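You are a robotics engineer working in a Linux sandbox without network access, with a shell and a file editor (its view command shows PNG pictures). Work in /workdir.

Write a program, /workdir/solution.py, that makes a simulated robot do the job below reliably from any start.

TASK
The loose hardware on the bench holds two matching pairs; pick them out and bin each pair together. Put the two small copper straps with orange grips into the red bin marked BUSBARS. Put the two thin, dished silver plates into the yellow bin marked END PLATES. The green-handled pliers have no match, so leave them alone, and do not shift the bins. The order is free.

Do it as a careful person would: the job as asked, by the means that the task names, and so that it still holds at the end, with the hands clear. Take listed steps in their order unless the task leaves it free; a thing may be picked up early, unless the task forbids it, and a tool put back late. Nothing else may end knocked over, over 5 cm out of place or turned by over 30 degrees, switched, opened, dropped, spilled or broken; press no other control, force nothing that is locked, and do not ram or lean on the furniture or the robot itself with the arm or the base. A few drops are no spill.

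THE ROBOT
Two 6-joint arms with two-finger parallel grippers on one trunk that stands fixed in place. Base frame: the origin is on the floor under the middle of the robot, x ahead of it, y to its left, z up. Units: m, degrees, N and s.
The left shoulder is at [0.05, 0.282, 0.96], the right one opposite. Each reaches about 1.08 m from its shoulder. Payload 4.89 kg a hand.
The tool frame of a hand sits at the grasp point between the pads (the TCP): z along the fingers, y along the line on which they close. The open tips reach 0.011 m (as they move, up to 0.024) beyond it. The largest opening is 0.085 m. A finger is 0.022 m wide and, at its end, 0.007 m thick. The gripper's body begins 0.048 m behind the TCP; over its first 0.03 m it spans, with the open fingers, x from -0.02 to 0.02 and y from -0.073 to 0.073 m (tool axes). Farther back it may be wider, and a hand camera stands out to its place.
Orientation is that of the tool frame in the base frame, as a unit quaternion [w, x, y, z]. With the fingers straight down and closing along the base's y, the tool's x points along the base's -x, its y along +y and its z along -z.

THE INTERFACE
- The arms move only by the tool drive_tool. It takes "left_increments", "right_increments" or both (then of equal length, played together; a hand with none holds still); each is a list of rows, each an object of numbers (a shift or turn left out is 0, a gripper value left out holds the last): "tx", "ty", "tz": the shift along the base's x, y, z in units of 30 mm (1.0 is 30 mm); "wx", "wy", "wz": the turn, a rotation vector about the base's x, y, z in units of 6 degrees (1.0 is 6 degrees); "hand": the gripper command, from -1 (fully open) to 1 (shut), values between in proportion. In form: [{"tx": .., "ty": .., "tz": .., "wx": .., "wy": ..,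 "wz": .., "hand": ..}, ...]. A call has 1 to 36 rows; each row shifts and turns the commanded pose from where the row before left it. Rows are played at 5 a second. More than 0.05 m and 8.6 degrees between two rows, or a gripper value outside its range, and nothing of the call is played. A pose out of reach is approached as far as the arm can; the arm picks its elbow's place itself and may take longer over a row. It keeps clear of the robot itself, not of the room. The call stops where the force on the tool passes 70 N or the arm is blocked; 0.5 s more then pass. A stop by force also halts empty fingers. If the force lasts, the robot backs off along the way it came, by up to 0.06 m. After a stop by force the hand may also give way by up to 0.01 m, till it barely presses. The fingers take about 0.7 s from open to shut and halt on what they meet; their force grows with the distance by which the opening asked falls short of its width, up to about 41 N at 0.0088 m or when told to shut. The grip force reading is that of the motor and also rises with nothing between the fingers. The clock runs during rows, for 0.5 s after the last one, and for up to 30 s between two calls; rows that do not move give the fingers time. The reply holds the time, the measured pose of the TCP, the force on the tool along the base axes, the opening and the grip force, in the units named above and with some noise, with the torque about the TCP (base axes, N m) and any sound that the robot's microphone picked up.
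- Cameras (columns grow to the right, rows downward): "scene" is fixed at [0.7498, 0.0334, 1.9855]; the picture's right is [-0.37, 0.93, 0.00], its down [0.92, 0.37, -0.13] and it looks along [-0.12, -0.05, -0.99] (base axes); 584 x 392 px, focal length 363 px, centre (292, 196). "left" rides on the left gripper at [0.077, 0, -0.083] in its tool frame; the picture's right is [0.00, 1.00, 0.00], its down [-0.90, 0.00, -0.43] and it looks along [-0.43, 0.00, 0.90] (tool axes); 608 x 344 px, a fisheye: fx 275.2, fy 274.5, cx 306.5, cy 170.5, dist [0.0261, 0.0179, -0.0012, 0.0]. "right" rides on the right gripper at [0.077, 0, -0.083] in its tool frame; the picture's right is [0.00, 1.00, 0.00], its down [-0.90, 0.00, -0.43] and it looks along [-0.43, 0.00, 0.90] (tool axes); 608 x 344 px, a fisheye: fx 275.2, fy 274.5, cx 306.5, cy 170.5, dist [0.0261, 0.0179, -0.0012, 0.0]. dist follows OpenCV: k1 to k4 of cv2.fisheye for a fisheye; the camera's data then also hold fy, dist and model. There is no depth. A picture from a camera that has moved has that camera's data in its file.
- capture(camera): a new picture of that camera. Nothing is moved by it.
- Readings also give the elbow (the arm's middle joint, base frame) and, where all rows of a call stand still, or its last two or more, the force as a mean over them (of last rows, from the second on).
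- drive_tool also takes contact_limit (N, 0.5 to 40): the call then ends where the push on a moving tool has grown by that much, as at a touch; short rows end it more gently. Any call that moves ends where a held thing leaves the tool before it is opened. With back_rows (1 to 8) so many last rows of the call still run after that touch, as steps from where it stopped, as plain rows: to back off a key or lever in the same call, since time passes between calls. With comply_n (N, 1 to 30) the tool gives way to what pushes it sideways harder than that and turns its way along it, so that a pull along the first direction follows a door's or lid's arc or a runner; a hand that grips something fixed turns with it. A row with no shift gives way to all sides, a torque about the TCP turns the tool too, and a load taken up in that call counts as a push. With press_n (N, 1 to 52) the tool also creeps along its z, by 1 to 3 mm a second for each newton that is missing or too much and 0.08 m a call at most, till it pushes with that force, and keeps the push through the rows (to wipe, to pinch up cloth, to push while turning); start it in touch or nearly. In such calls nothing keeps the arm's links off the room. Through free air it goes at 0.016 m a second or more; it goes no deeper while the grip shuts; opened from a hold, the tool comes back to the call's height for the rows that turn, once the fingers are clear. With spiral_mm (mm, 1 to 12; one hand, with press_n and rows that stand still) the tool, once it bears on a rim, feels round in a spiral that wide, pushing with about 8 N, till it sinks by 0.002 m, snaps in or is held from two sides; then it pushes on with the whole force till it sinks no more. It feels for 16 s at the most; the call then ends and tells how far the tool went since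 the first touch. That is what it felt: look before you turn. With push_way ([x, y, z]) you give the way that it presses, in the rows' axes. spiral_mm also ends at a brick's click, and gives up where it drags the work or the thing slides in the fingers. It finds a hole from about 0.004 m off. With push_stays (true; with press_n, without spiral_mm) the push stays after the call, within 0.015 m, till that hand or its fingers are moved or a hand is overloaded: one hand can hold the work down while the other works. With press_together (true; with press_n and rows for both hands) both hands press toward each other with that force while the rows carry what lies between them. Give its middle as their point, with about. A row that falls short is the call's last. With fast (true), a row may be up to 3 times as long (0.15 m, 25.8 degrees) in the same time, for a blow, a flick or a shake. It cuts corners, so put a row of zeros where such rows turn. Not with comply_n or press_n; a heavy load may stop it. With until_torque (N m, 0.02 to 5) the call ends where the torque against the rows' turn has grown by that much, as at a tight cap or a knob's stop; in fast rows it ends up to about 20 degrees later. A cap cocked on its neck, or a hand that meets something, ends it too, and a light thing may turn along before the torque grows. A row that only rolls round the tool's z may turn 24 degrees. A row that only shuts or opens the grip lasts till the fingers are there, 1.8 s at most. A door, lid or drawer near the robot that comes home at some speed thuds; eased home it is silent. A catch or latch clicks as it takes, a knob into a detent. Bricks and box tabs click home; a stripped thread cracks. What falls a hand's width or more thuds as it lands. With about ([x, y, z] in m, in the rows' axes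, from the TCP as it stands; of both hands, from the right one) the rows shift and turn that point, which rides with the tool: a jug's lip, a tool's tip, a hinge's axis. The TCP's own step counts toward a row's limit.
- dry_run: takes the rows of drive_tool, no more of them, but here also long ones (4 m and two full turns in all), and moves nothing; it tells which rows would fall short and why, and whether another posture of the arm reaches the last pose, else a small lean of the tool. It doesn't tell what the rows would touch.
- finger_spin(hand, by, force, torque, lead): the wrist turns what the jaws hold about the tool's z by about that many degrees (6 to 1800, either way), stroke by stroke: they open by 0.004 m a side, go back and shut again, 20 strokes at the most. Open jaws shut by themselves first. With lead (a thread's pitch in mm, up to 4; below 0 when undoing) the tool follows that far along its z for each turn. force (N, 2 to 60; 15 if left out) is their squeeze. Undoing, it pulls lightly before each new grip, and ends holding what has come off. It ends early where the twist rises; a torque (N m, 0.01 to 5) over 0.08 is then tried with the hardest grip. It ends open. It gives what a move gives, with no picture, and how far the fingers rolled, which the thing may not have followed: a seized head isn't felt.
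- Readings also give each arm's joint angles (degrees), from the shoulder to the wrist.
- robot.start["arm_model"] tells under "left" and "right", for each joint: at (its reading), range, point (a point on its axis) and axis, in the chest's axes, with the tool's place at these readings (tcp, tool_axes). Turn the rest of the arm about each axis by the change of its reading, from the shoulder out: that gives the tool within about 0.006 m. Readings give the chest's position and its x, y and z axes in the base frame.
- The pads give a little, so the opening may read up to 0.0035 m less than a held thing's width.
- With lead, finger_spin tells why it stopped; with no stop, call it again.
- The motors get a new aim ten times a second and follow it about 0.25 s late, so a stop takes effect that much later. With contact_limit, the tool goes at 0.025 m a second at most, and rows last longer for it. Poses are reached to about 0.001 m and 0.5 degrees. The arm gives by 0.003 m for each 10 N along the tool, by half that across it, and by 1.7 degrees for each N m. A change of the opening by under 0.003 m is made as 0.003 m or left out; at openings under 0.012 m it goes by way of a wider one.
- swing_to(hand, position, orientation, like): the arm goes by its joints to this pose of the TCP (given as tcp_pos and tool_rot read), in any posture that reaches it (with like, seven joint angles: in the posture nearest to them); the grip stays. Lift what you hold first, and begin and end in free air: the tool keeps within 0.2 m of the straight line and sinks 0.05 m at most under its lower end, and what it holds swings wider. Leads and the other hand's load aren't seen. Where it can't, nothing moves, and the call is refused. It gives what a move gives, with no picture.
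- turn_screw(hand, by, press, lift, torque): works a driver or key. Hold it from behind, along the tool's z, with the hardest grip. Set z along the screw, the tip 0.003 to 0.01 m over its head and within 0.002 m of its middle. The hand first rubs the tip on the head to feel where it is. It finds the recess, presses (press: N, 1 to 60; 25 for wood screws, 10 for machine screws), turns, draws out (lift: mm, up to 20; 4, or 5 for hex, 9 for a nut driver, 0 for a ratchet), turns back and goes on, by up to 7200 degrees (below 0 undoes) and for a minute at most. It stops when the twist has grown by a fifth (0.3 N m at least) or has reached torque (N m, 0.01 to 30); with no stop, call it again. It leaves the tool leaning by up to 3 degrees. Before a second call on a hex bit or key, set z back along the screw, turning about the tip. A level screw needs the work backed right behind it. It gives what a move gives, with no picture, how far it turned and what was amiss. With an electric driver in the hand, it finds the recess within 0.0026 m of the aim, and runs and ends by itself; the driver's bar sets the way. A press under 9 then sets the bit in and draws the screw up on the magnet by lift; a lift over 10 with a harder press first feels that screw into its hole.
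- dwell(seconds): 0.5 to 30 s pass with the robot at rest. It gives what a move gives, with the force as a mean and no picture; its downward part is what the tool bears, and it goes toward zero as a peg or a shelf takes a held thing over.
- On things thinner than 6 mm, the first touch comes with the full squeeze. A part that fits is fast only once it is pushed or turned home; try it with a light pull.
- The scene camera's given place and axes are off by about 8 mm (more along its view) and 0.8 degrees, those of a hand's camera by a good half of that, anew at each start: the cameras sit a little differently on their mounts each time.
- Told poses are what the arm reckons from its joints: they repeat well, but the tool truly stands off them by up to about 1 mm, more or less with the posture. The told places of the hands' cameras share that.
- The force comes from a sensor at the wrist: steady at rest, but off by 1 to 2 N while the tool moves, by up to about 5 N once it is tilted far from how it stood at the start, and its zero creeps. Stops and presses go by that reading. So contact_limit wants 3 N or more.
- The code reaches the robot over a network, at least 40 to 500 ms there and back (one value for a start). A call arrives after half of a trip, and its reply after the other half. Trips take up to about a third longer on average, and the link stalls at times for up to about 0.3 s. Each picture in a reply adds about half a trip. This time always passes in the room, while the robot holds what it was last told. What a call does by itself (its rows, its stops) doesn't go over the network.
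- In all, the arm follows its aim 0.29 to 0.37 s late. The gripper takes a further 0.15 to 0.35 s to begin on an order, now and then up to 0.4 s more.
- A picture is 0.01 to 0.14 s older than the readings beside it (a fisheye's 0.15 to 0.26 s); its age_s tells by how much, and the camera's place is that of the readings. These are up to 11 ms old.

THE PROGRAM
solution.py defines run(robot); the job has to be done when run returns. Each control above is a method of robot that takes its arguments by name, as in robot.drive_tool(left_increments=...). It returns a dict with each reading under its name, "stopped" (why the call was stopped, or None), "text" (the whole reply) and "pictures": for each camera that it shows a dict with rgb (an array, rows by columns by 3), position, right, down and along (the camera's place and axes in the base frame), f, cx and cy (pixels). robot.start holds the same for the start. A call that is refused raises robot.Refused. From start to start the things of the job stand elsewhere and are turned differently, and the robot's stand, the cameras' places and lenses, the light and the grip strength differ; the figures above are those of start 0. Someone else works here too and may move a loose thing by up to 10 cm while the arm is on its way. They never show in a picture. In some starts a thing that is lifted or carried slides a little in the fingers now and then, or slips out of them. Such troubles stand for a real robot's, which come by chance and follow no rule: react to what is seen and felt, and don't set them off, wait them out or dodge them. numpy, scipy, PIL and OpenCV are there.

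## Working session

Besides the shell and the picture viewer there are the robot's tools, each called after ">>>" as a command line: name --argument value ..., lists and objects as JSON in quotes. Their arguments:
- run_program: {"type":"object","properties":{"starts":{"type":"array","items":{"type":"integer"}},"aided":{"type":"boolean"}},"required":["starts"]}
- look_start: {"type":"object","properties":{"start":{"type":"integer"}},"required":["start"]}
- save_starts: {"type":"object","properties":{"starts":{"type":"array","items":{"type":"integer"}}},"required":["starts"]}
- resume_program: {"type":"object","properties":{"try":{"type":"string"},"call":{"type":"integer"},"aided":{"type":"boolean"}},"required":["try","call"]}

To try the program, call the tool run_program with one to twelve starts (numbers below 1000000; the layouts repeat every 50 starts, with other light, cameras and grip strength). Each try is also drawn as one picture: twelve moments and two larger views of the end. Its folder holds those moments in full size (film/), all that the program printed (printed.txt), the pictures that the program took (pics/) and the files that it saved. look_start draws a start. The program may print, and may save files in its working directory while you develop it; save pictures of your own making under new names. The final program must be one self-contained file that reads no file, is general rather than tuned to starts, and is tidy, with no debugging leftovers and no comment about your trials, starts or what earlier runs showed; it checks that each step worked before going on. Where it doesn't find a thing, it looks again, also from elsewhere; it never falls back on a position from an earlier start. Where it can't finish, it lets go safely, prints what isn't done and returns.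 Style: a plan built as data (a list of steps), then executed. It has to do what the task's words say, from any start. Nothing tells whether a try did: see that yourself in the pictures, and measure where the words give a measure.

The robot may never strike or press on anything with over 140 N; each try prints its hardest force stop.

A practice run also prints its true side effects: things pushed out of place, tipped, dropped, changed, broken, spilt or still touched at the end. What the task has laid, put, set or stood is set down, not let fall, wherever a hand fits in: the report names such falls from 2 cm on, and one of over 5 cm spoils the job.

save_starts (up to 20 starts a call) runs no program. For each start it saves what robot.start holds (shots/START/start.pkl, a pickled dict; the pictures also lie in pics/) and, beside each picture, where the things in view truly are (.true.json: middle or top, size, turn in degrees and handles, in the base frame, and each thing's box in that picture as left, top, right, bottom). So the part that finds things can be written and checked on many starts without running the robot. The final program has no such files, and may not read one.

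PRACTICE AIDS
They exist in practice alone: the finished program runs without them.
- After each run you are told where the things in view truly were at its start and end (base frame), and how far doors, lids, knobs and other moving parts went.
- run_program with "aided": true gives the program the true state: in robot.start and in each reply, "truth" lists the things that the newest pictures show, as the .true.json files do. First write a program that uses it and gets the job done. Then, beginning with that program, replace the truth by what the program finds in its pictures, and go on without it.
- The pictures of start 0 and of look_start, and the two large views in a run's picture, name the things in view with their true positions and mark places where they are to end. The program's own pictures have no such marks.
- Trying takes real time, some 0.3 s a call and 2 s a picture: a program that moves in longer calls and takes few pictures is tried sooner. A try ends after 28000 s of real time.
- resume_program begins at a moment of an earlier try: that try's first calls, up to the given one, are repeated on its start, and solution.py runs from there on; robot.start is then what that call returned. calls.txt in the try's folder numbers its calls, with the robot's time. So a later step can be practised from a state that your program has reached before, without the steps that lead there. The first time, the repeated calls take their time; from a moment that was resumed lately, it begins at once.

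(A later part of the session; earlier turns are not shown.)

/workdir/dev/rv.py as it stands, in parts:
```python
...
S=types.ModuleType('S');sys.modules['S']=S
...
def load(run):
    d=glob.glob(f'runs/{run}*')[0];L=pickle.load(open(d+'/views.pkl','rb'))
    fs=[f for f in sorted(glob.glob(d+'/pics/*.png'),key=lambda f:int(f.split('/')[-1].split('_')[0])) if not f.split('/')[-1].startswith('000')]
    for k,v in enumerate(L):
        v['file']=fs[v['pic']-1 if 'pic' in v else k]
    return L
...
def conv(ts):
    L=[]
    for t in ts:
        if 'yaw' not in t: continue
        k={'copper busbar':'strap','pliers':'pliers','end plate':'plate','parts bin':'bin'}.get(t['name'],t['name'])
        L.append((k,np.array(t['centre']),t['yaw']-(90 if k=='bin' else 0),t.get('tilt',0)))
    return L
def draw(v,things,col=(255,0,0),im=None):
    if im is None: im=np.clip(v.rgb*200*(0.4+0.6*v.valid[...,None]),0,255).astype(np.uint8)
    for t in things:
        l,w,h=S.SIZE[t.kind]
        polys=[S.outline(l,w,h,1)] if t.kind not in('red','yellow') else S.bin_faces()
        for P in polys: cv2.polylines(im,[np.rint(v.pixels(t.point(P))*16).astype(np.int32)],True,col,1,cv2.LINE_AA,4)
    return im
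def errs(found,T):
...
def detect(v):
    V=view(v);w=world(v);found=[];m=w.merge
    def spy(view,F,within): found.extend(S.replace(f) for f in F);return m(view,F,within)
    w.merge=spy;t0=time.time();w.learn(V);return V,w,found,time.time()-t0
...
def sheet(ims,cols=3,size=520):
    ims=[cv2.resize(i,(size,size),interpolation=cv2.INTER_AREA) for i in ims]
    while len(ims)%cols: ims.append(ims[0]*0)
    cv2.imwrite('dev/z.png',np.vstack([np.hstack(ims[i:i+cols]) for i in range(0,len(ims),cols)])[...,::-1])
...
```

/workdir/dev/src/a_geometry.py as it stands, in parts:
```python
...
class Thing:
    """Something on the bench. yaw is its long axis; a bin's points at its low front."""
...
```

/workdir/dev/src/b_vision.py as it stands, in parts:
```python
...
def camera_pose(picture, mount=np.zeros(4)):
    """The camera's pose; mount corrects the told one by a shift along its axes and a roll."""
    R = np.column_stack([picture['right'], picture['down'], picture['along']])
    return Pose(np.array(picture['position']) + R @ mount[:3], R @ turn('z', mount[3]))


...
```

>>> run_program --starts '[0,1,2,3]' --aided true

```text
start 0: the program ran to its end; ended at 604 s after 306 calls; force stops 0; side effects: none; picture: runs/027_start0/film.png
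truly, at the start (base frame, m): copper busbar middle [0.795, 0.319, 0.867], turned 110.0 degrees; parts bin middle [0.929, 0.102, 0.922], turned 4.0 degrees; copper busbar middle [0.624, -0.133, 0.867], turned -110.0 degrees; end plate middle [0.695, 0.086, 0.863], turned -169.0 degrees; parts bin middle [0.92, -0.131, 0.922], turned -90.0 degrees; end plate middle [0.754, -0.321, 0.863], turned -103.0 degrees
truly, at the end (base frame, m): copper busbar middle [0.795, 0.319, 0.867], turned 110.0 degrees; parts bin middle [0.929, 0.102, 0.922], turned 4.0 degrees; copper busbar middle [0.968, 0.103, 0.871], turned -86.0 degrees; end plate middle [0.959, -0.134, 0.873], turned -180.0 degrees; parts bin middle [0.922, -0.131, 0.922], turned -90.0 degrees
truly, parts that move: tester mode dial turns from 0 (shut) to 100 (open) degrees: 0 at the start, 0 to 0 on the way, 0 at the end; tester power switch turns from 0 (shut) to 90 (open) degrees: 0 at the start, 0 to 0 on the way, 0 at the end; tester start button slides from 0 (shut) to 5 (open) mm: -0 at the start, -0 to -0 on the way, -0 at the end; press screw handwheel turns from 0 (shut) to 1800 (open) degrees: 0 at the start, 0 to 0 on the way, 0 at the end; press jaw slides from 0 (shut) to 20 (open) mm: 0 at the start, 0 to 0 on the way, 0 at the end; tester probe lid turns from 0 (shut) to 108 (open) degrees: 108 at the start, 108 to 108 on the way, 108 at the end; bench scale tare button slides from 0 (shut) to 2 (open) mm: -0 at the start, -0 to -0 on the way, -0 at the end; reader trigger button slides from 0 (shut) to 5 (open) mm: -0 at the start, -0 to -0 on the way, -0 at the end
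0.931,0.102,-86 e2,-0,0 d4.0) yellow(0.923,-0.130,-180 e1,1,0 d3.0) strap(0.799,0.318,111 e4,-1,1 d4.2) strap(0.971,0.104,94 e3,1,-0 d3.1) pliers(0.722,0.440,0 NOTRUTH d2.4) cpu0.9
[300] t=590 pick strap [0.799 0.318] 111
    plan_pick None cpu0.3
Looking again: found no way to grasp a strap.
[300] t=590 survey 
    [301] look scene h1.13 e0.591/0.000 j-0.069 red(0.931,0.102,-86 e2,-0,0 d4.0) yellow(0.923,-0.130,-180 e1,1,0 d3.0) strap(0.799,0.318,111 e4,-1,1 d4.2) strap(0.971,0.104,94 e3,1,-0 d3.1) pliers(0.722,0.440,0 NOTRUTH d2.4) cpu1.3
[301] t=590 pick strap [0.784 0.343] 115
    plan_pick None cpu0.5
Looking again: found no way to grasp a strap.
[301] t=590 survey 
    [302] look scene h1.13 e0.591/0.000 j-0.069 red(0.931,0.102,-86 e2,-0,0 d4.0) yellow(0.923,-0.130,-180 e1,1,0 d3.0) strap(0.799,0.318,111 e4,-1,1 d4.2) strap(0.971,0.104,94 e3,1,-0 d3.1) pliers(0.722,0.440,0 NOTRUTH d2.4) cpu1.4
[302] t=590 pick strap [0.799 0.318] 111
    plan_pick None cpu0.5
Looking again: found no way to grasp a strap.
[302] t=590 survey 
    [303] look scene h1.13 e0.591/0.000 j-0.069 red(0.931,0.102,-86 e2,-0,0 d4.0) yellow(0.923,-0.130,-180 e1,1,0 d3.0) strap(0.799,0.318,111 e4,-1,1 d4.2) strap(0.971,0.104,94 e3,1,-0 d3.1) pliers(0.722,0.440,0 NOTRUTH d2.4) cpu1.3
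[303] t=590 pick strap [0.784 0.343] 115
    plan_pick None cpu0.3
Looking again: found no way to grasp a strap.
[303] t=590 survey 
    [304] look scene h1.13 e0.591/0.000 j-0.069 red(0.931,0.102,-86 e2,-0,0 d4.0) yellow(0.923,-0.130,-180 e1,1,0 d3.0) strap(0.799,0.318,111 e4,-1,1 d4.2) strap(0.971,0.104,94 e3,1,-0 d3.1) pliers(0.722,0.440,0 NOTRUTH d2.4) cpu0.9
[304] t=590 pick strap [0.799 0.318] 111
    plan_pick None cpu0.3
Looking again: found no way to grasp a strap.
[304] t=590 survey 
    [305] look scene h1.13 e0.591/0.000 j-0.069 red(0.931,0.102,-86 e2,-0,0 d4.0) yellow(0.923,-0.130,-180 e1,1,0 d3.0) strap(0.799,0.318,111 e4,-1,1 d4.2) strap(0.971,0.104,94 e3,1,-0 d3.1) pliers(0.722,0.440,0 NOTRUTH d2.4) cpu1.3
[305] t=590 pick strap [0.784 0.343] 115
    plan_pick None cpu0.5
Looking again: found no way to grasp a strap.
[305] t=590 survey 
    [306] look scene h1.13 e0.591/0.000 j-0.069 red(0.931,0.102,-86 e2,-0,0 d4.0) yellow(0.923,-0.130,-180 e1,1,0 d3.0) strap(0.799,0.318,111 e4,-1,1 d4.2) strap(0.971,0.104,94 e3,1,-0 d3.1) pliers(0.722,0.440,0 NOTRUTH d2.4) cpu1.3
NOT DONE: 1 of 2 straps are in the red bin.
Done: 2 of 2 plates are in the yellow bin.
end t=590 calls 306 pics 58 cpu 103

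start 1: the program ran to its end; ended at 588 s after 306 calls; force stops 0; side effects: none; picture: runs/027_start1/film.png
truly, at the start (base frame, m): copper busbar middle [0.624, 0.115, 0.867], turned -167.0 degrees; parts bin middle [0.839, 0.044, 0.922], turned 10.0 degrees; copper busbar middle [0.623, -0.093, 0.867], turned 102.0 degrees; end plate middle [0.64, 0.026, 0.863], turned 0.0 degrees; parts bin middle [0.87, -0.224, 0.922], turned -90.0 degrees; end plate middle [0.751, -0.493, 0.863], turned -115.0 degrees
truly, at the end (base frame, m): copper busbar middle [0.803, 0.035, 0.871], turned -81.0 degrees; parts bin middle [0.839, 0.044, 0.922], turned 10.0 degrees; copper busbar middle [0.875, 0.049, 0.871], turned 100.0 degrees; end plate middle [0.908, -0.22, 0.867], turned 0.0 degrees; parts bin middle [0.871, -0.224, 0.922], turned -90.0 degrees; end plate middle [0.908, -0.224, 0.873], turned 180.0 degrees
truly, parts that move: tester mode dial turns from 0 (shut) to 100 (open) degrees: 0 at the start, 0 to 0 on the way, 0 at the end; press screw handwheel turns from 0 (shut) to 1800 (open) degrees: 0 at the start, 0 to 0 on the way, 0 at the end; press jaw slides from 0 (shut) to 20 (open) mm: 0 at the start, 0 to 0 on the way, 0 at the end; bench scale tare button slides from 0 (shut) to 2 (open) mm: -0 at the start, -0 to -0 on the way, -0 at the end; tester start button slides from 0 (shut) to 5 (open) mm: -0 at the start, -0 to -0 on the way, -0 at the end; tester power switch turns from 0 (shut) to 90 (open) degrees: 0 at the start, 0 to 0 on the way, 0 at the end; tester probe lid turns from 0 (shut) to 108 (open) degrees: 108 at the start, 108 to 108 on the way, 108 at the end; reader trigger button slides from 0 (shut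) to 5 (open) mm: -0 at the start, -0 to -0 on the way, -0 at the end
48  0.011  0.   ] grip [ 0.    -0.     0.067] RELAY [0.504 0.    0.863] cpu0.1
    [213] look left h0.12 e0.541/0.000 j-0.070 plate(0.571,-0.210,-13 e1,1,0 d2.5) cpu0.2
    [216] take opening 0.0059
[218] t=407 lay plate [ 0.571 -0.21 ] -13
[218] t=407 perch plate [ 0.571 -0.21 ] -13
      [223] stop: stopped in row 8 (left hand): TOUCH
    [223] touch 0.3 mm
[226] t=424 check plate [0.571 0.   ] 0
[226] t=424 inspect plate [0.571 0.   ] 0
    [236] look right h0.20 e0.541/0.000 j-0.070 plate(0.570,-0.001,-0 e-1,0,-0 d2.3) cpu0.2
[236] t=444 survey 
    [240] look scene h1.11 e0.541/0.000 j-0.070 red(0.836,0.040,-81 e-3,-4,-1 d3.0) yellow(0.871,-0.224,-180 e0,0,0 d3.0) strap(0.801,0.034,100 e-2,-1,1 d2.8) strap(0.873,0.047,101 e-2,-2,1 d3.2) plate(0.570,-0.001,-0 e-1,0,-0 d2.3) pliers(0.673,0.347,-1 NOTRUTH d2.3) cpu1.1
[240] t=452 slide plate [ 0.57  -0.001] -0
    plan_pinch right cost 0.98 psi -0 from [0.   0.09 0.  ] grip [ 0.    -0.     0.067] cpu0.1
[240] t=452 pinch plate [ 0.57  -0.001] -0
    plan_pinch right cost 0.98 psi -0 from [0.   0.09 0.  ] grip [ 0.    -0.     0.067] cpu0.2
    [247] look right h0.13 e0.541/0.000 j-0.070  cpu0.0
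[247] t=472 inspect plate [ 0.57  -0.001] -0
    [257] look left h0.20 e0.541/0.000 j-0.070 plate(0.571,0.001,0 e0,2,0 d2.3) cpu0.2
[257] t=493 inspect plate [0.571 0.001] 0
    [260] look left h0.20 e0.541/0.000 j-0.070 plate(0.570,0.000,-0 e-1,1,-0 d2.3) cpu0.2
    plan_pinch right cost 0.98 psi -0 from [0.   0.09 0.  ] grip [ 0.    -0.     0.067] cpu0.2
    [270] look right h0.13 e0.541/0.000 j-0.070  cpu0.0
    [273] take opening 0.0059
[275] t=535 lay plate [0.57 0.  ] -0
    [280] look right h0.38 e0.541/0.000 j-0.070 yellow(0.869,-0.223,-180 e-2,1,0 d4.0) cpu0.2
        in hand: off (tool axes, mm) [-0.7 -0.4  1.2] yaw -179.0 want 0 tilt 60 want 60
      [283] stop: stopped in row 16 (right hand): TOUCH
    [283] touch 0.8 mm
      [286] stop: stopped in row 4 (right hand): TOUCH
    [286] touch 6.5 mm
[296] t=575 check plate [ 0.901 -0.223] -180
    [302] look right h0.33 e0.541/0.000 j-0.070 yellow(0.871,-0.224,-180 e0,0,0 d3.0) cpu0.2
[302] t=580 survey 
    [306] look scene h1.11 e0.541/0.000 j-0.070 red(0.836,0.040,-81 e-3,-4,-1 d3.0) yellow(0.871,-0.224,-180 e0,0,0 d3.0) strap(0.873,0.047,101 e-2,-2,1 d3.2) strap(0.801,0.034,100 e-2,-1,1 d2.8) pliers(0.673,0.347,-1 NOTRUTH d2.3) cpu0.7
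Done: 2 of 2 straps are in the red bin.
Done: 2 of 2 plates are in the yellow bin.
end t=587 calls 306 pics 45 cpu 77

start 2: the program ran to its end; ended at 532 s after 272 calls; force stops 0; side effects: none; picture: runs/027_start2/film.png
truly, at the start (base frame, m): copper busbar middle [0.581, 0.28, 0.867], turned 57.0 degrees; parts bin middle [0.843, 0.151, 0.922], turned -172.0 degrees; copper busbar middle [0.65, -0.01, 0.867], turned 0.0 degrees; end plate middle [0.587, 0.108, 0.863], turned -100.0 degrees; parts bin middle [0.833, -0.122, 0.922], turned 168.0 degrees; end plate middle [0.598, -0.126, 0.863], turned 100.0 degrees
truly, at the end (base frame, m): copper busbar middle [0.855, 0.153, 0.871], turned 8.0 degrees; parts bin middle [0.843, 0.151, 0.922], turned -172.0 degrees; copper busbar middle [0.85, 0.204, 0.871], turned 7.0 degrees; end plate middle [0.842, -0.084, 0.867], turned -102.0 degrees; parts bin middle [0.834, -0.12, 0.922], turned 168.0 degrees; end plate middle [0.84, -0.083, 0.873], turned 78.0 degrees
truly, parts that move: tester power switch turns from 0 (shut) to 90 (open) degrees: 0 at the start, 0 to 0 on the way, 0 at the end; tester mode dial turns from 0 (shut) to 100 (open) degrees: 0 at the start, 0 to 0 on the way, 0 at the end; tester probe lid turns from 0 (shut) to 108 (open) degrees: 108 at the start, 108 to 108 on the way, 108 at the end; tester start button slides from 0 (shut) to 5 (open) mm: -0 at the start, -0 to -0 on the way, -0 at the end; reader trigger button slides from 0 (shut) to 5 (open) mm: -0 at the start, -0 to -0 on the way, -0 at the end

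      [194] stop: stopped in row 10 (right hand): TOUCH
    [194] touch 0.0 mm
    [197] look right h0.11 e0.541/0.000 j-0.121 plate(0.614,0.023,74 e-4,5,-0 d2.9) cpu0.1
    [200] look right h0.11 e0.541/0.000 j-0.121 plate(0.617,0.096,60 e-3,2,0 d3.2) cpu0.1
    [205] look right h0.23 e0.541/0.000 j-0.120 plate(0.620,0.095,60 e-0,1,0 d2.5) cpu0.3
    plan_pinch None cpu0.1
    plan_slide right cost 2.85 len 0.24 to [0.571 0.12 ] turn -45 cpu1.1
    [208] look right h0.23 e0.541/0.000 j-0.120 plate(0.620,0.095,60 e0,1,0 d2.5) cpu0.2
    [212] look right h0.12 e0.541/0.000 j-0.120 plate(0.617,0.096,60 e-3,2,0 d2.9) cpu0.2
      [213] stop: stopped in row 10 (right hand): TOUCH
    [213] touch -0.2 mm
    [216] look right h0.11 e0.541/0.000 j-0.120 plate(0.637,0.171,47 e-2,2,0 d3.0) cpu0.1
    [219] look right h0.11 e0.541/0.000 j-0.120 plate(0.623,0.185,33 e-1,3,0 d3.1) cpu0.1
    [222] look right h0.11 e0.541/0.000 j-0.120 plate(0.576,0.124,20 e1,-1,0 d3.2) cpu0.2
    [225] look right h0.11 e0.541/0.000 j-0.120  cpu0.2
    [230] look right h0.23 e0.541/0.000 j-0.120 plate(0.566,0.119,19 e-1,1,0 d2.5) cpu0.3
    plan_pinch right cost 1.13 psi 19 from [-0.046 -0.016  0.   ] grip [ 0.    -0.     0.067] cpu0.1
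[230] t=449 pinch plate [0.566 0.119] 19
    plan_pinch right cost 1.13 psi 19 from [-0.046 -0.016  0.   ] grip [ 0.    -0.     0.067] cpu0.1
    [236] look right h0.13 e0.541/0.000 j-0.120 plate(0.572,0.120,19 e5,2,0 d3.9) cpu0.3
    [239] take opening 0.0061
[241] t=477 lay plate [0.566 0.119] 19
    [246] look right h0.37 e0.541/0.000 j-0.120 red(0.845,0.153,98 e2,2,0 d3.4) yellow(0.832,-0.119,78 e-2,1,0 d3.9) strap(0.856,0.152,8 e1,-1,-0 d3.0) strap(0.848,0.207,10 e-2,3,3 d5.2) cpu0.3
        in hand: off (tool axes, mm) [-2.2 -0.5  0.8] yaw 79.0 want 79 tilt 60 want 60
      [249] stop: stopped in row 15 (right hand): TOUCH
    [249] touch 0.6 mm
      [252] stop: stopped in row 5 (right hand): TOUCH
    [252] touch 5.4 mm
[262] t=518 check plate [ 0.837 -0.093] 78
    [268] look right h0.27 e0.541/0.000 j-0.120 yellow(0.830,-0.118,79 e-4,2,1 d2.8) strap(0.849,0.208,9 e-1,4,2 d5.1) strap(0.856,0.152,8 e1,-1,-0 d3.0) cpu0.3
[268] t=523 survey 
    [272] look scene h1.09 e0.541/0.000 j-0.120 red(0.845,0.153,98 e2,2,0 d3.4) yellow(0.830,-0.118,79 e-4,2,1 d2.8) strap(0.856,0.152,8 e1,-1,-0 d3.0) strap(0.849,0.208,9 e-1,4,2 d5.1) cpu0.6
Done: 2 of 2 straps are in the red bin.
Done: 2 of 2 plates are in the yellow bin.
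end t=532 calls 272 pics 46 cpu 77

start 3: the program ran to its end; ended at 867 s after 388 calls; force stops 0; side effects: none; picture: runs/027_start3/film.png
truly, at the start (base frame, m): copper busbar middle [0.569, 0.14, 0.867], turned 122.0 degrees; parts bin middle [0.816, -0.072, 0.922], turned -11.0 degrees; copper busbar middle [0.52, -0.443, 0.867], turned 63.0 degrees; end plate middle [0.577, -0.097, 0.863], turned 36.0 degrees; parts bin middle [0.82, -0.305, 0.922], turned -90.0 degrees; end plate middle [0.638, -0.532, 0.863], turned 110.0 degrees
truly, at the end (base frame, m): copper busbar middle [0.819, -0.125, 0.871], turned 169.0 degrees; parts bin middle [0.816, -0.072, 0.923], turned -11.0 degrees; copper busbar middle [0.828, -0.075, 0.871], turned 169.0 degrees; end plate middle [0.858, -0.303, 0.867], turned 0.0 degrees; parts bin middle [0.821, -0.305, 0.922], turned -90.0 degrees; end plate middle [0.857, -0.3, 0.873], turned 180.0 degrees
truly, parts that move: tester start button slides from 0 (shut) to 5 (open) mm: -0 at the start, -0 to -0 on the way, -0 at the end; tester mode dial turns from 0 (shut) to 100 (open) degrees: 0 at the start, 0 to 0 on the way, 0 at the end; tester power switch turns from 0 (shut) to 90 (open) degrees: 0 at the start, 0 to 0 on the way, 0 at the end; press screw handwheel turns from 0 (shut) to 1800 (open) degrees: 0 at the start, 0 to 0 on the way, 0 at the end; press jaw slides from 0 (shut) to 20 (open) mm: 0 at the start, 0 to 0 on the way, 0 at the end; bench scale tare button slides from 0 (shut) to 2 (open) mm: -0 at the start, -0 to -0 on the way, -0 at the end; tester probe lid turns from 0 (shut) to 108 (open) degrees: 108 at the start, 108 to 108 on the way, 108 at the end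; reader trigger button slides from 0 (shut) to 5 (open) mm: -0 at the start, -0 to -0 on the way, -0 at the end
.8) strap(0.819,-0.125,168 e-0,-0,-1 d2.9) strap(0.829,-0.076,168 e1,-1,-1 d2.9) plate(0.525,-0.122,4 e-2,-1,-1 d2.5) pliers(0.616,0.252,-9 NOTRUTH d3.2) cpu0.9
[311] t=695 slide plate [ 0.525 -0.122] 4
    plan_pinch left cost 9.00 psi -26 from [-0.   -0.09  0.  ] grip [ 0.037 -0.     0.061] RELAY [ 0.455 -0.045  0.863] cpu0.1
    plan_slide right cost 3.23 len 0.29 to [0.522 0.12 ] turn 21 cpu1.3
    [316] look left h0.49 e0.492/0.004 j-0.121 plate(0.525,-0.122,4 e-2,-1,-1 d2.5) pliers(0.616,0.252,-9 NOTRUTH d3.2) cpu0.6
    [324] look right h0.24 e0.491/0.005 j-0.121 plate(0.525,-0.122,5 e-2,-1,0 d2.6) cpu0.3
    [328] look right h0.13 e0.491/0.005 j-0.121 plate(0.525,-0.122,5 e-2,-1,0 d3.1) cpu0.2
      [329] stop: stopped in row 10 (right hand): TOUCH
    [329] touch -0.6 mm
    [332] look right h0.12 e0.491/0.005 j-0.121 plate(0.569,-0.057,9 e-2,-1,-0 d3.3) cpu0.1
    [335] look right h0.12 e0.491/0.005 j-0.121 plate(0.584,0.002,16 e1,-8,1 d2.8) cpu0.2
    [338] look right h0.12 e0.491/0.005 j-0.121 plate(0.543,0.073,20 e1,-8,-1 d3.2) cpu0.2
    [341] look right h0.12 e0.491/0.005 j-0.121 plate(0.521,0.115,23 e1,-5,-1 d3.0) cpu0.3
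    [346] look right h0.24 e0.491/0.004 j-0.121 plate(0.519,0.118,24 e-1,-2,-0 d2.6) cpu0.7
    plan_pinch right cost 1.06 psi 24 from [0.   0.09 0.  ] grip [ 0.    -0.     0.071] cpu0.2
[346] t=770 pinch plate [0.519 0.118] 24
    plan_pinch right cost 1.06 psi 24 from [0.   0.09 0.  ] grip [ 0.    -0.     0.071] cpu0.2
    [352] look right h0.12 e0.491/0.004 j-0.121 pliers(0.616,0.252,-9 e-5,-5,-9 d3.2) cpu0.1
    [355] take opening 0.0060
[357] t=808 lay plate [0.519 0.118] 24
    [362] look right h0.38 e0.491/0.004 j-0.121 yellow(0.819,-0.301,179 e-1,4,-1 d3.9) cpu0.2
        in hand: off (tool axes, mm) [ 1.2 -0.3  1.1] yaw -179.0 want -0 tilt 59 want 59
      [365] stop: stopped in row 17 (right hand): TOUCH
    [365] touch 0.3 mm
      [368] stop: stopped in row 6 (right hand): TOUCH
    [368] touch 2.5 mm
[378] t=852 check plate [ 0.851 -0.301] 179
    [384] look right h0.30 e0.491/0.004 j-0.121 yellow(0.819,-0.303,179 e-2,2,-1 d2.9) cpu0.2
[384] t=858 survey 
    [388] look scene h1.14 e0.491/0.004 j-0.121 red(0.817,-0.076,-100 e1,-4,0 d3.2) yellow(0.819,-0.303,179 e-2,2,-1 d2.9) strap(0.829,-0.076,168 e1,-1,-1 d2.9) strap(0.819,-0.125,168 e-0,-0,-1 d2.9) pliers(0.616,0.252,-9 NOTRUTH d3.2) cpu0.8
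Done: 2 of 2 straps are in the red bin.
Done: 2 of 2 plates are in the yellow bin.
end t=866 calls 388 pics 59 cpu 120
```

```bash
cd /workdir && head -c 9000 runs/027_start0/printed.txt | cut -c1-260
```

```text
[0] t=0 survey 
    [7] look scene h1.13 e0.581/0.007 j-0.075 red(0.919,0.093,-86 e-10,-9,0 d17.9) yellow(0.908,-0.138,-180 e-12,-7,0 d18.0) strap(0.613,-0.139,72 e-11,-6,2 d18.0) strap(0.787,0.312,108 e-8,-7,-2 d18.2) plate(0.685,0.080,10 e-10,-6,-0 d17.8) plate(0.743,-0.326
[7] t=10 inspect red [0.919 0.093] -86
    [12] look right h0.42 e0.581/0.007 j-0.075 red(0.933,0.100,-86 e4,-2,-0 d3.9) yellow(0.921,-0.132,-180 e1,-1,0 d3.9) strap(0.803,0.320,96 e8,1,-14 d5.1) plate(0.748,-0.320,78 e-6,1,1 d6.8) plate(0.698,0.088,10 e3,2,-1 d8.2) cpu0.8
[12] t=21 inspect strap [ 0.613 -0.139] 72
    [17] look right h0.22 e0.592/0.000 j-0.072 strap(0.626,-0.134,71 e2,-1,1 d2.3) plate(0.697,0.085,12 e2,-1,0 d3.9) cpu0.2
[17] t=29 inspect plate [ 0.748 -0.32 ] 78
    [22] look right h0.29 e0.593/0.002 j-0.072 strap(0.621,-0.155,80 e-3,-22,10 d5.0) plate(0.756,-0.322,76 e2,-1,-0 d2.8) cpu0.5
[22] t=34 inspect pliers [0.716 0.433] 0
    [30] look left h0.22 e0.592/0.004 j-0.072 strap(0.803,0.320,96 e8,1,-14 d5.1) strap(0.784,0.343,115 e-11,24,5 d3.4) pliers(0.722,0.440,0 e1,9,0 d2.4) cpu0.3
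[30] t=50 pick strap [ 0.621 -0.155] 80
    plan_pick left cost 2.63 w 0.044 op 0.068 lean 16 relay False cpu7.6
    [35] look left h0.24 e0.593/0.004 j-0.072 strap(0.626,-0.133,71 e2,0,1 d2.4) plate(0.697,0.085,11 e2,-1,0 d3.9) cpu0.3
    plan_pick left cost 2.71 w 0.044 op 0.068 lean 16 relay False cpu7.4
    [40] look left h0.24 e0.593/0.003 j-0.071 strap(0.626,-0.133,71 e2,-0,1 d2.4) plate(0.698,0.085,11 e3,-1,0 d3.7) cpu0.3
    [44] look left h0.14 e0.593/0.003 j-0.071 strap(0.625,-0.132,70 e1,1,0 d3.1) cpu0.2
    [45] take opening 0.0440
[46] t=90 set_down strap [ 0.625 -0.132] 70
    [51] look left h0.33 e0.593/0.003 j-0.071 red(0.933,0.100,-86 e4,-2,-0 d3.9) strap(0.799,0.318,111 e4,-1,1 d4.2) pliers(0.722,0.440,0 e1,9,0 d2.4) cpu0.5
        in hand: off (tool axes, mm) [-1.3 -0.4  0.5] yaw -87.0 want 94 tilt 5 want 5
      [54] stop: stopped in row 4 (left hand): TOUCH
    [54] touch -1.0 mm
[56] t=114 check strap [0.969 0.102] 94
[56] t=114 inspect strap [0.969 0.102] 94
    [62] look left h0.34 e0.593/0.003 j-0.071 red(0.931,0.102,-86 e2,-0,0 d4.0) strap(0.971,0.104,94 e3,1,-0 d3.1) strap(0.799,0.318,111 e4,-1,1 d4.2) pliers(0.722,0.440,0 e1,9,0 d2.4) cpu0.5
[62] t=119 pick strap [0.784 0.343] 115
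    plan_pick None cpu0.4
Looking again: found no way to grasp a strap.
[62] t=119 survey 
    [66] look scene h1.13 e0.593/0.003 j-0.071 red(0.931,0.102,-86 e2,-0,0 d4.0) yellow(0.921,-0.132,-180 e1,-1,0 d3.9) strap(0.799,0.318,111 e4,-1,1 d4.2) strap(0.971,0.104,94 e3,1,-0 d3.1) plate(0.698,0.085,11 e3,-1,0 d3.7) plate(0.756,-0.322,76 e2,-1,-0 d2.
[66] t=128 pick strap [0.799 0.318] 111
    plan_pick None cpu0.5
Looking again: found no way to grasp a strap.
[66] t=128 survey 
    [67] look scene h1.13 e0.593/0.003 j-0.071 red(0.931,0.102,-86 e2,-0,0 d4.0) yellow(0.921,-0.132,-180 e1,-1,0 d3.9) strap(0.799,0.318,111 e4,-1,1 d4.2) strap(0.971,0.104,94 e3,1,-0 d3.1) plate(0.698,0.085,11 e3,-1,0 d3.7) plate(0.756,-0.322,76 e2,-1,-0 d2.
[67] t=128 slide plate [0.698 0.085] 11
    plan_pinch None cpu0.1
    plan_slide left cost 1.27 len 0.08 to [0.624 0.06 ] turn -1 cpu1.4
    [72] look left h0.31 e0.593/0.003 j-0.071 plate(0.694,0.088,11 e-1,2,0 d3.0) cpu0.4
    [77] look left h0.24 e0.592/0.002 j-0.070 plate(0.694,0.088,11 e-1,2,0 d2.6) cpu0.3
    [81] look left h0.14 e0.592/0.002 j-0.070 plate(0.694,0.088,12 e-1,2,2 d3.4) cpu0.2
      [82] stop: stopped in row 10 (left hand): TOUCH
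    [82] touch -0.2 mm
    [85] look left h0.12 e0.592/0.002 j-0.070 plate(0.628,0.059,11 e-0,0,1 d3.5) cpu0.2
    [90] look left h0.24 e0.591/0.003 j-0.069 plate(0.627,0.060,10 e-1,1,0 d2.6) cpu0.3
    plan_pinch right cost 0.79 psi 10 from [-0.04  -0.007  0.   ] grip [ 0.    -0.     0.075] cpu0.2
[90] t=172 pinch plate [0.627 0.06 ] 10
    plan_pinch right cost 0.79 psi 10 from [-0.04  -0.007  0.   ] grip [ 0.    -0.     0.075] cpu0.2
    [99] look right h0.12 e0.591/0.003 j-0.069 plate(0.627,0.060,10 e-1,1,0 d2.6) cpu0.2
    [103] take opening 0.0452
Looking again: the fingers closed to 0 mm, not on the plate.
[105] t=213 survey 
    [110] look scene h1.13 e0.591/0.003 j-0.069 red(0.931,0.102,-86 e2,-0,0 d4.0) yellow(0.921,-0.132,-180 e1,-1,0 d3.9) strap(0.799,0.318,111 e4,-1,1 d4.2) strap(0.971,0.104,94 e3,1,-0 d3.1) plate(0.756,-0.322,76 e2,-1,-0 d2.8) plate(0.691,0.062,10 e-11,-6,0 
[110] t=223 inspect plate [0.691 0.062] 10
    [115] look left h0.25 e0.591/0.002 j-0.068 plate(0.701,0.069,10 e-1,1,0 d2.6) cpu0.3
[115] t=233 slide plate [ 0.756 -0.322] 76
    plan_pinch None cpu0.1
    plan_slide right cost 3.86 len 0.47 to [ 0.62 -0.15] turn 88 cpu1.2
    [123] look right h0.50 e0.591/0.001 j-0.069 strap(0.971,0.104,94 e3,1,-0 d3.1) plate(0.756,-0.322,76 e2,-1,-0 d2.8) plate(0.701,0.069,10 e-1,1,0 d2.6) pliers(0.722,0.440,0 NOTRUTH d2.4) cpu0.6
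    [128] look right h0.24 e0.591/0.001 j-0.070 plate(0.754,-0.322,76 e0,-1,-0 d2.6) cpu0.2
    [132] look right h0.13 e0.591/0.001 j-0.070 plate(0.752,-0.321,77 e-2,-0,-0 d3.1) cpu0.2
      [133] stop: stopped in row 10 (right hand): TOUCH
    [133] touch -0.2 mm
    [136] look right h0.12 e0.591/0.001 j-0.070 plate(0.714,-0.389,93 e-3,-0,2 d3.0) cpu0.2
    [139] look right h0.12 e0.591/0.001 j-0.070 plate(0.673,-0.446,108 e-3,-2,1 d3.0) cpu0.2
    [142] look right h0.12 e0.591/0.001 j-0.070 plate(0.659,-0.374,122 e-3,-3,2 d3.0) cpu0.2
    [145] look right h0.12 e0.591/0.001 j-0.070 plate(0.647,-0.304,130 e-1,-3,-3 d3.0) cpu0.2
    [148] look right h0.12 e0.591/0.001 j-0.070 plate(0.635,-0.232,147 e1,0,0 d3.5) cpu0.2
    [151] look right h0.12 e0.591/0.001 j-0.070 plate(0.621,-0.161,159 e1,-1,-1 d3.3) cpu0.1
    [154] look right h0.12 e0.591/0.001 j-0.070 plate(0.617,-0.149,162 e1,-0,-0 d3.3) cpu0.2
    [157] look right h0.12 e0.591/0.001 j-0.070 plate(0.618,-0.149,162 e2,-1,-0 d3.3) cpu0.2
    [162] look right h0.24 e0.591/0.000 j-0.070 plate(0.615,-0.150,162 e-1,-2,0 d2.6) cpu0.4
    plan_pinch right cost 2.21 psi -8 from [0.   0.09 0.  ] grip [-0.013 -0.     0.066] cpu0.2
    plan_slide right cost 2.39 len 0.15 to [ 0.621 -0.15 ] turn 3 cpu1.2
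[162] t=311 pinch plate [ 0.615 -0.15 ] 162
    plan_pinch right cost 2.21 psi -8 from [0.   0.09 0.  ] grip [-0.013 -0.     0.066] cpu0.2
    [168] look right h0.12 e0.591/0.000 j-0.070  cpu0.1
[168] t=331 inspect plate [ 0.615 -0.15 ] 162
    [177] look left h0.25 e0.591/0.000 j-0.070 plate(0.616,-0.147,162 e-0,1,-0 d2.6) cpu0.3
[177] t=351 inspect plate [ 0.616 -0.147] 162
    [180] look left h0.25 e0.591/0.000 j-0.070 plate(0.615,-0.147,162 e-1,1,0 d2.6) cpu0.3
    plan_pinch right cost 2.15 psi -8 from [0.   0.09 0.  ] grip [-0.013 -0.     0.066] cpu0.1
    [189] look right h0.12 e0.591/0.000 j-0.070  cpu0.2
    [192] take opening 0.0060
[194] t=393 lay plate [ 0.615 -0.147] 162
    [199] look right h0.39 e0.591/0.000 j-0.070 yellow(0.921,-0.132,-180 e1,-1,0 d3.9) cpu0.3
        in hand: off (tool axes, mm) [-1.8 -0.1  1.2] yaw 0.0 want -0 tilt 60 want 60
      [202] stop: stopped in row 15 (right hand): TOUCH
    [202] touch 1.0 mm
      [205] stop: stopped in row 7 (right hand): TOUCH
    [205] touch -0.1 mm
[215] t=434 check plate [ 0.953 -0.132] -180
    [221] look right h0.32 e0.591/0.001 j-0.069 yellow(0.923,-0.130,-180 e2,1,0 d3.0) cpu0.2
[221] t=438 pick strap [0.784 0.343] 115
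    plan_pick None cpu0.5
Looking again: found no way to grasp a strap.
[221] t=438 survey 
    [225] look scene h1.13 e0.591/0.001 j-0.069 red(0.931,0.102,-86 e2,-0,0 d4.0) yellow(0.923,-0.130,-180 e2,1,0 d3.0) strap(0.799,0.318,111 e4,-1,1 d4.2) strap(0.971,0.104,94 e3,1,-0 d3.1) plate(0.701,0.069,10 e-1,1,0 d2.6) pliers(0.722,0.440,0 NOTRUTH d2.4)
[225] t=447 pick strap [0.799 0.318] 111
    plan_pick None cpu0.4
Looking again: found no way to grasp a strap.
[225] t=447 survey 
    [226] look scene h1.13 e0.591/0.001 j-0.069 red(0.931,0.102,-86 e2,-0,0 d4.0) yellow(0.923,-0.130,-180 e2,1,0 d3.0) strap(0.799,0.318,111 e4,-1,1 d4.2) strap(0.971,0.104,94 e3,1,-0 d3.1) plate(0.701,0.069,10 e-1,1,0 d2.6) pliers(0.722,0.440,0 NOTRUTH d2.4)
[226] t=447 slide plate [0.701 0.069] 10
    plan_pinch None cpu0.1
    plan_slide left cost 1.33 len 0.08 to [0.621 0.06 ] turn -0 cpu1.4
    [231] look left h0.35 e0.591/0.000 j-0.069 red(0.931,0.102,-86 e2,-0,0 d4.0) strap(0.971,0.104,94 e3,1,-0 d3.1) plate(0.700,0.070,10 e-2,2,-0 d3.2) cpu0.4
    [236] look left h0.24 e0.591/0.000 j-0.069 plate(0.700,0.069,10 e-2,1,-0 d2.6) cpu0.3
    [240] look left h0.13 e0.591/0.000 j-0.069 plate(0.700,0.069,10 e-2,1,0 d3.4) cpu0.2
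      [241] stop: stopped in row 10 (left hand): TOUCH
    [241] touch -0.5 mm
    [244] look left h0.12 e0.591/0.000 j-0.069 plate(0.635,0.064,11 e-1,3,1 d3.3) cpu0.2
      [245] stop: sto
```

View /workdir/runs/027_start0/film.png

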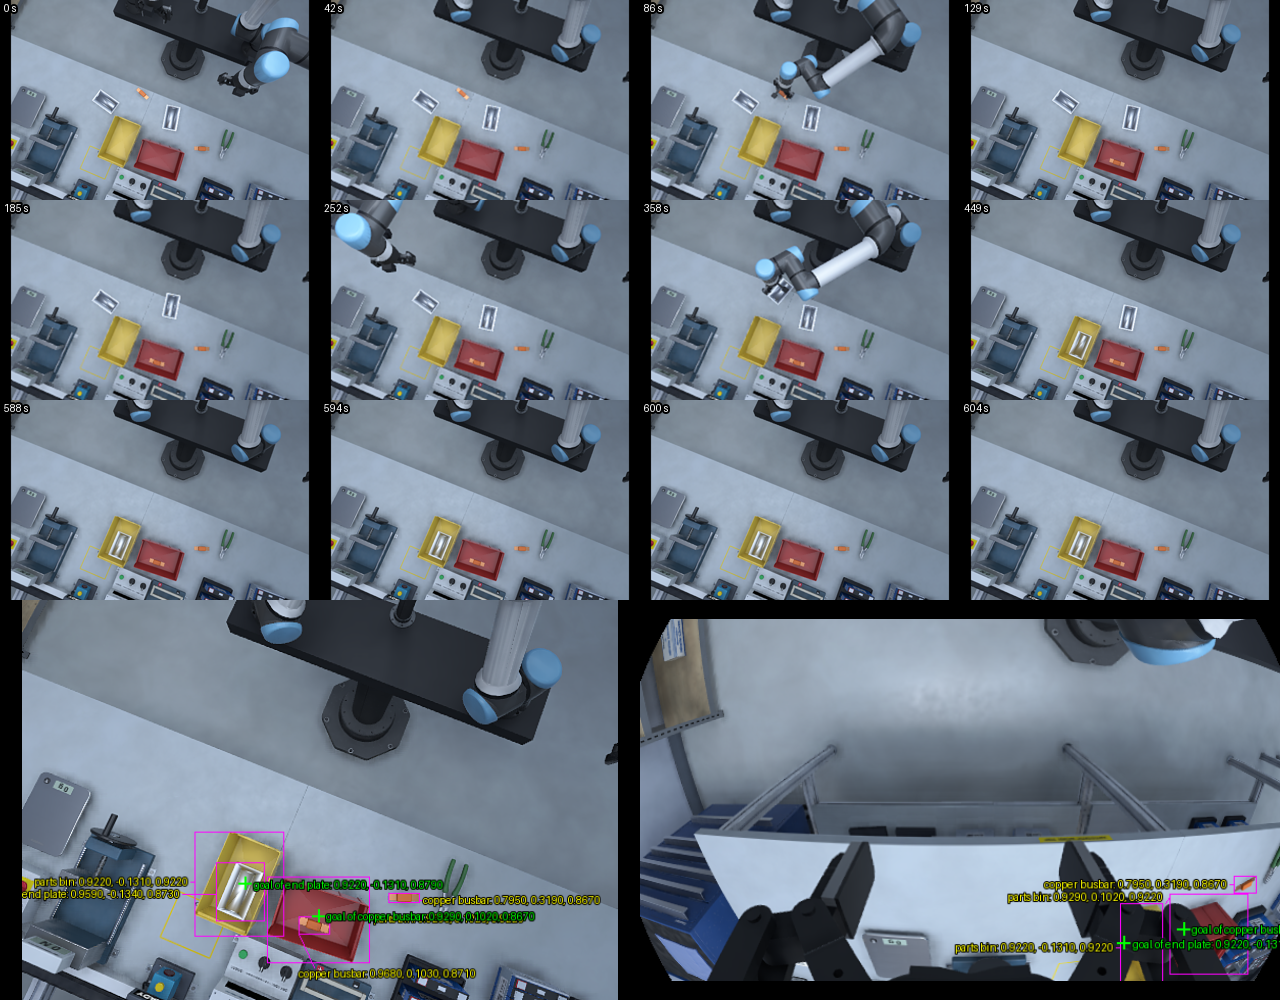

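```bash
cd /workdir && export OMP_NUM_THREADS=1 && python dev/rv.py 027_start0 1,3,4 | cut -c1-250; for s in 1 2 3; do echo; echo == $s; grep -v "look\|touch\|TOUCH" runs/027_start$s/printed.txt | cut -c1-150 | grep -n "Looking\|RELAY\|relay True\|stop\|Trace\|dry" ; done
```

```text
 1 [12] inspect right h0.42 e0.581/0.007 red(e4,-2,-0 d3.9) yellow(e1,-1,0 d3.9) strap(e8,1,-14 d5.1) plate(e3,2,-1 d8.2) plate(e-6,1,1 d6.8) t0.5 [(array([ 0.753, -0.311, 84.125]), np.float64(0.9153479238077251)), (array([0.698, 0.088, 9.75 ]), np.f
 3 [22] inspect right h0.29 e0.593/0.002 strap(e-3,-22,10 d5.0) plate(e2,-1,-0 d2.8) t0.3 [(array([ 0.756, -0.322, 76.75 ]), np.float64(1.2510466306460553)), (array([ 0.732,  0.06 , 98.25 ]), np.float64(0.2298264851878728)), (array([ 0.756, -0.322, 7
 4 [30] inspect left h0.22 e0.592/0.004 strap(e-2,2,0 d5.2) strap(e-11,24,5 d3.4) pliers(e1,9,0 d2.4) t0.2 [(array([0.738, 0.436, 4.25 ]), np.float64(0.35758931730315446))]

== 1
34:    plan_pinch left cost 4.88 psi -13 from [-0.048  0.011  0.   ] grip [ 0.    -0.     0.067] RELAY [0.504 0.    0.863] cpu0.1
37:    plan_pinch left cost 4.88 psi -13 from [-0.048  0.011  0.   ] grip [ 0.    -0.     0.067] RELAY [0.504 0.    0.863] cpu0.1

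== 2

== 3
17:      [76] stop: stopped in row 5 (right hand): the held thing left the tool
18:Looking again: the strap slipped out of the fingers.
50:    plan_pinch left cost 7.83 psi -35 from [-0.033  0.024  0.   ] grip [ 0.019 -0.     0.072] RELAY [ 0.455 -0.11   0.863] cpu0.2
53:    plan_pinch left cost 7.83 psi -35 from [-0.033  0.024  0.   ] grip [ 0.019 -0.     0.072] RELAY [ 0.455 -0.11   0.863] cpu0.2
56:    plan_pinch left cost 7.87 psi -50 from [-0.029  0.035  0.   ] grip [ 0.037 -0.     0.061] RELAY [ 0.454 -0.129  0.863] cpu0.1
64:    plan_pinch left cost 9.00 psi -26 from [-0.   -0.09  0.  ] grip [ 0.037 -0.     0.061] RELAY [ 0.455 -0.045  0.863] cpu0.1
```

View /workdir/dev/z.png

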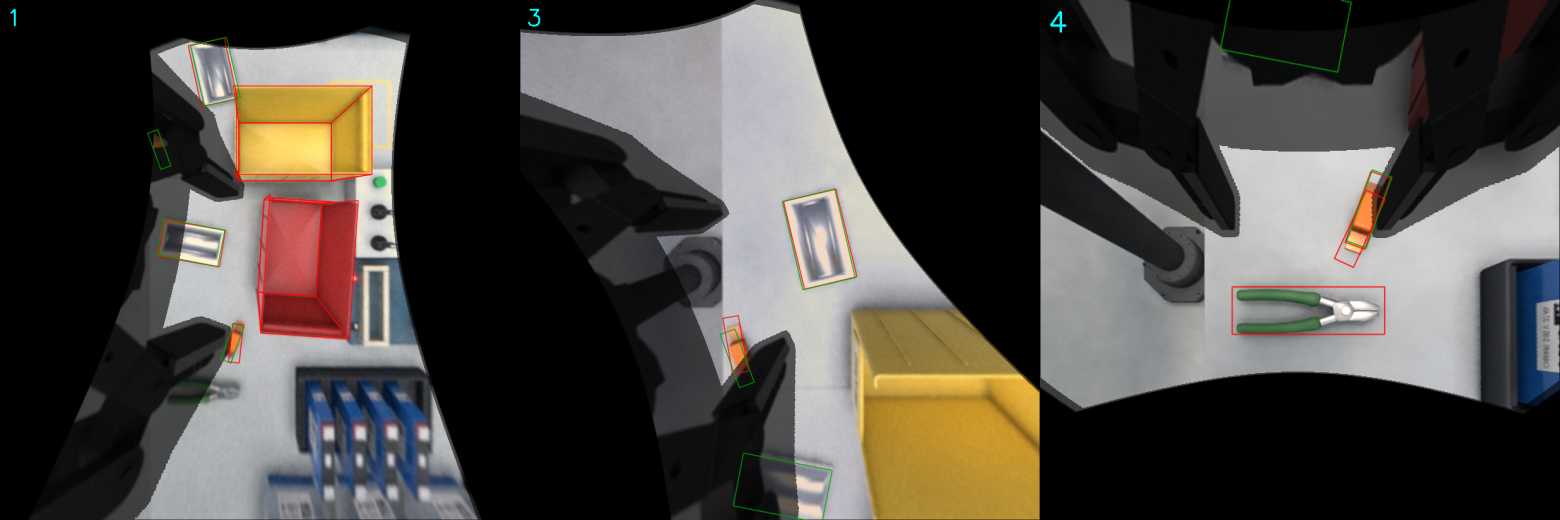

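```bash
cd /workdir && export OMP_NUM_THREADS=1 && cat > dev/sel.py <<'EOF'
"""python dev/sel.py 'run glob' 'expr on v' [max] : draw the matching views"""
import sys,glob
sys.path.insert(0,'dev')
from rv import *
ims=[]
for d in sorted(glob.glob('runs/'+sys.argv[1])):
    L=load(d.split('/')[1])
    for k,v in enumerate(L):
        h=v['picture']['position'][2]-S.BENCH
        if eval(sys.argv[2]):
            V,w,found,dt=detect(v);im=draw(V,found)
            im=draw(V,[S.Thing(t[0],t[1][:2],t[2]) for t in conv(v['truth']) if t[0] in('plate','strap')],(0,160,0),im)
            im=cv2.resize(im,(400,400),interpolation=cv2.INTER_AREA)
            cv2.putText(im,d[5:].replace('_start',' s')+' %d'%k,(10,20),0,0.6,(0,255,255),2);ims.append(im)
            print(d[5:],k,errs(found,conv(v['truth'])),[round(float(f[1]),2) for f in getattr(V,'fits',[])])
sheet(ims[:int(sys.argv[3]) if len(sys.argv)>3 else 12],4,400)
EOF
python dev/sel.py '027*' "v['stage']=='pinch' and h<0.16"
```

```text
027_start0 17 plate(e4,-1,1 d4.2) [0.98, 1.16]
027_start0 32  [0.47, 0.59]
027_start0 46 plate(e3,12,2 d4.1) [1.0, 1.1]
027_start1 20 plate(e3,-1,1 d4.0) [0.88, 1.08]
027_start1 35 plate(e3,0,0 d4.0) [0.86, 1.04]
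027_start1 38  []
027_start2 22 plate(e3,0,-0 d3.8) [1.27, 1.43]
027_start2 42 plate(e5,2,0 d3.9) [1.09, 0.7, 1.19]
027_start3 27 pliers(e5,12,1 d15.5) []
027_start3 41  [0.89]
027_start3 55 pliers(e4,11,1 d15.4) []
```

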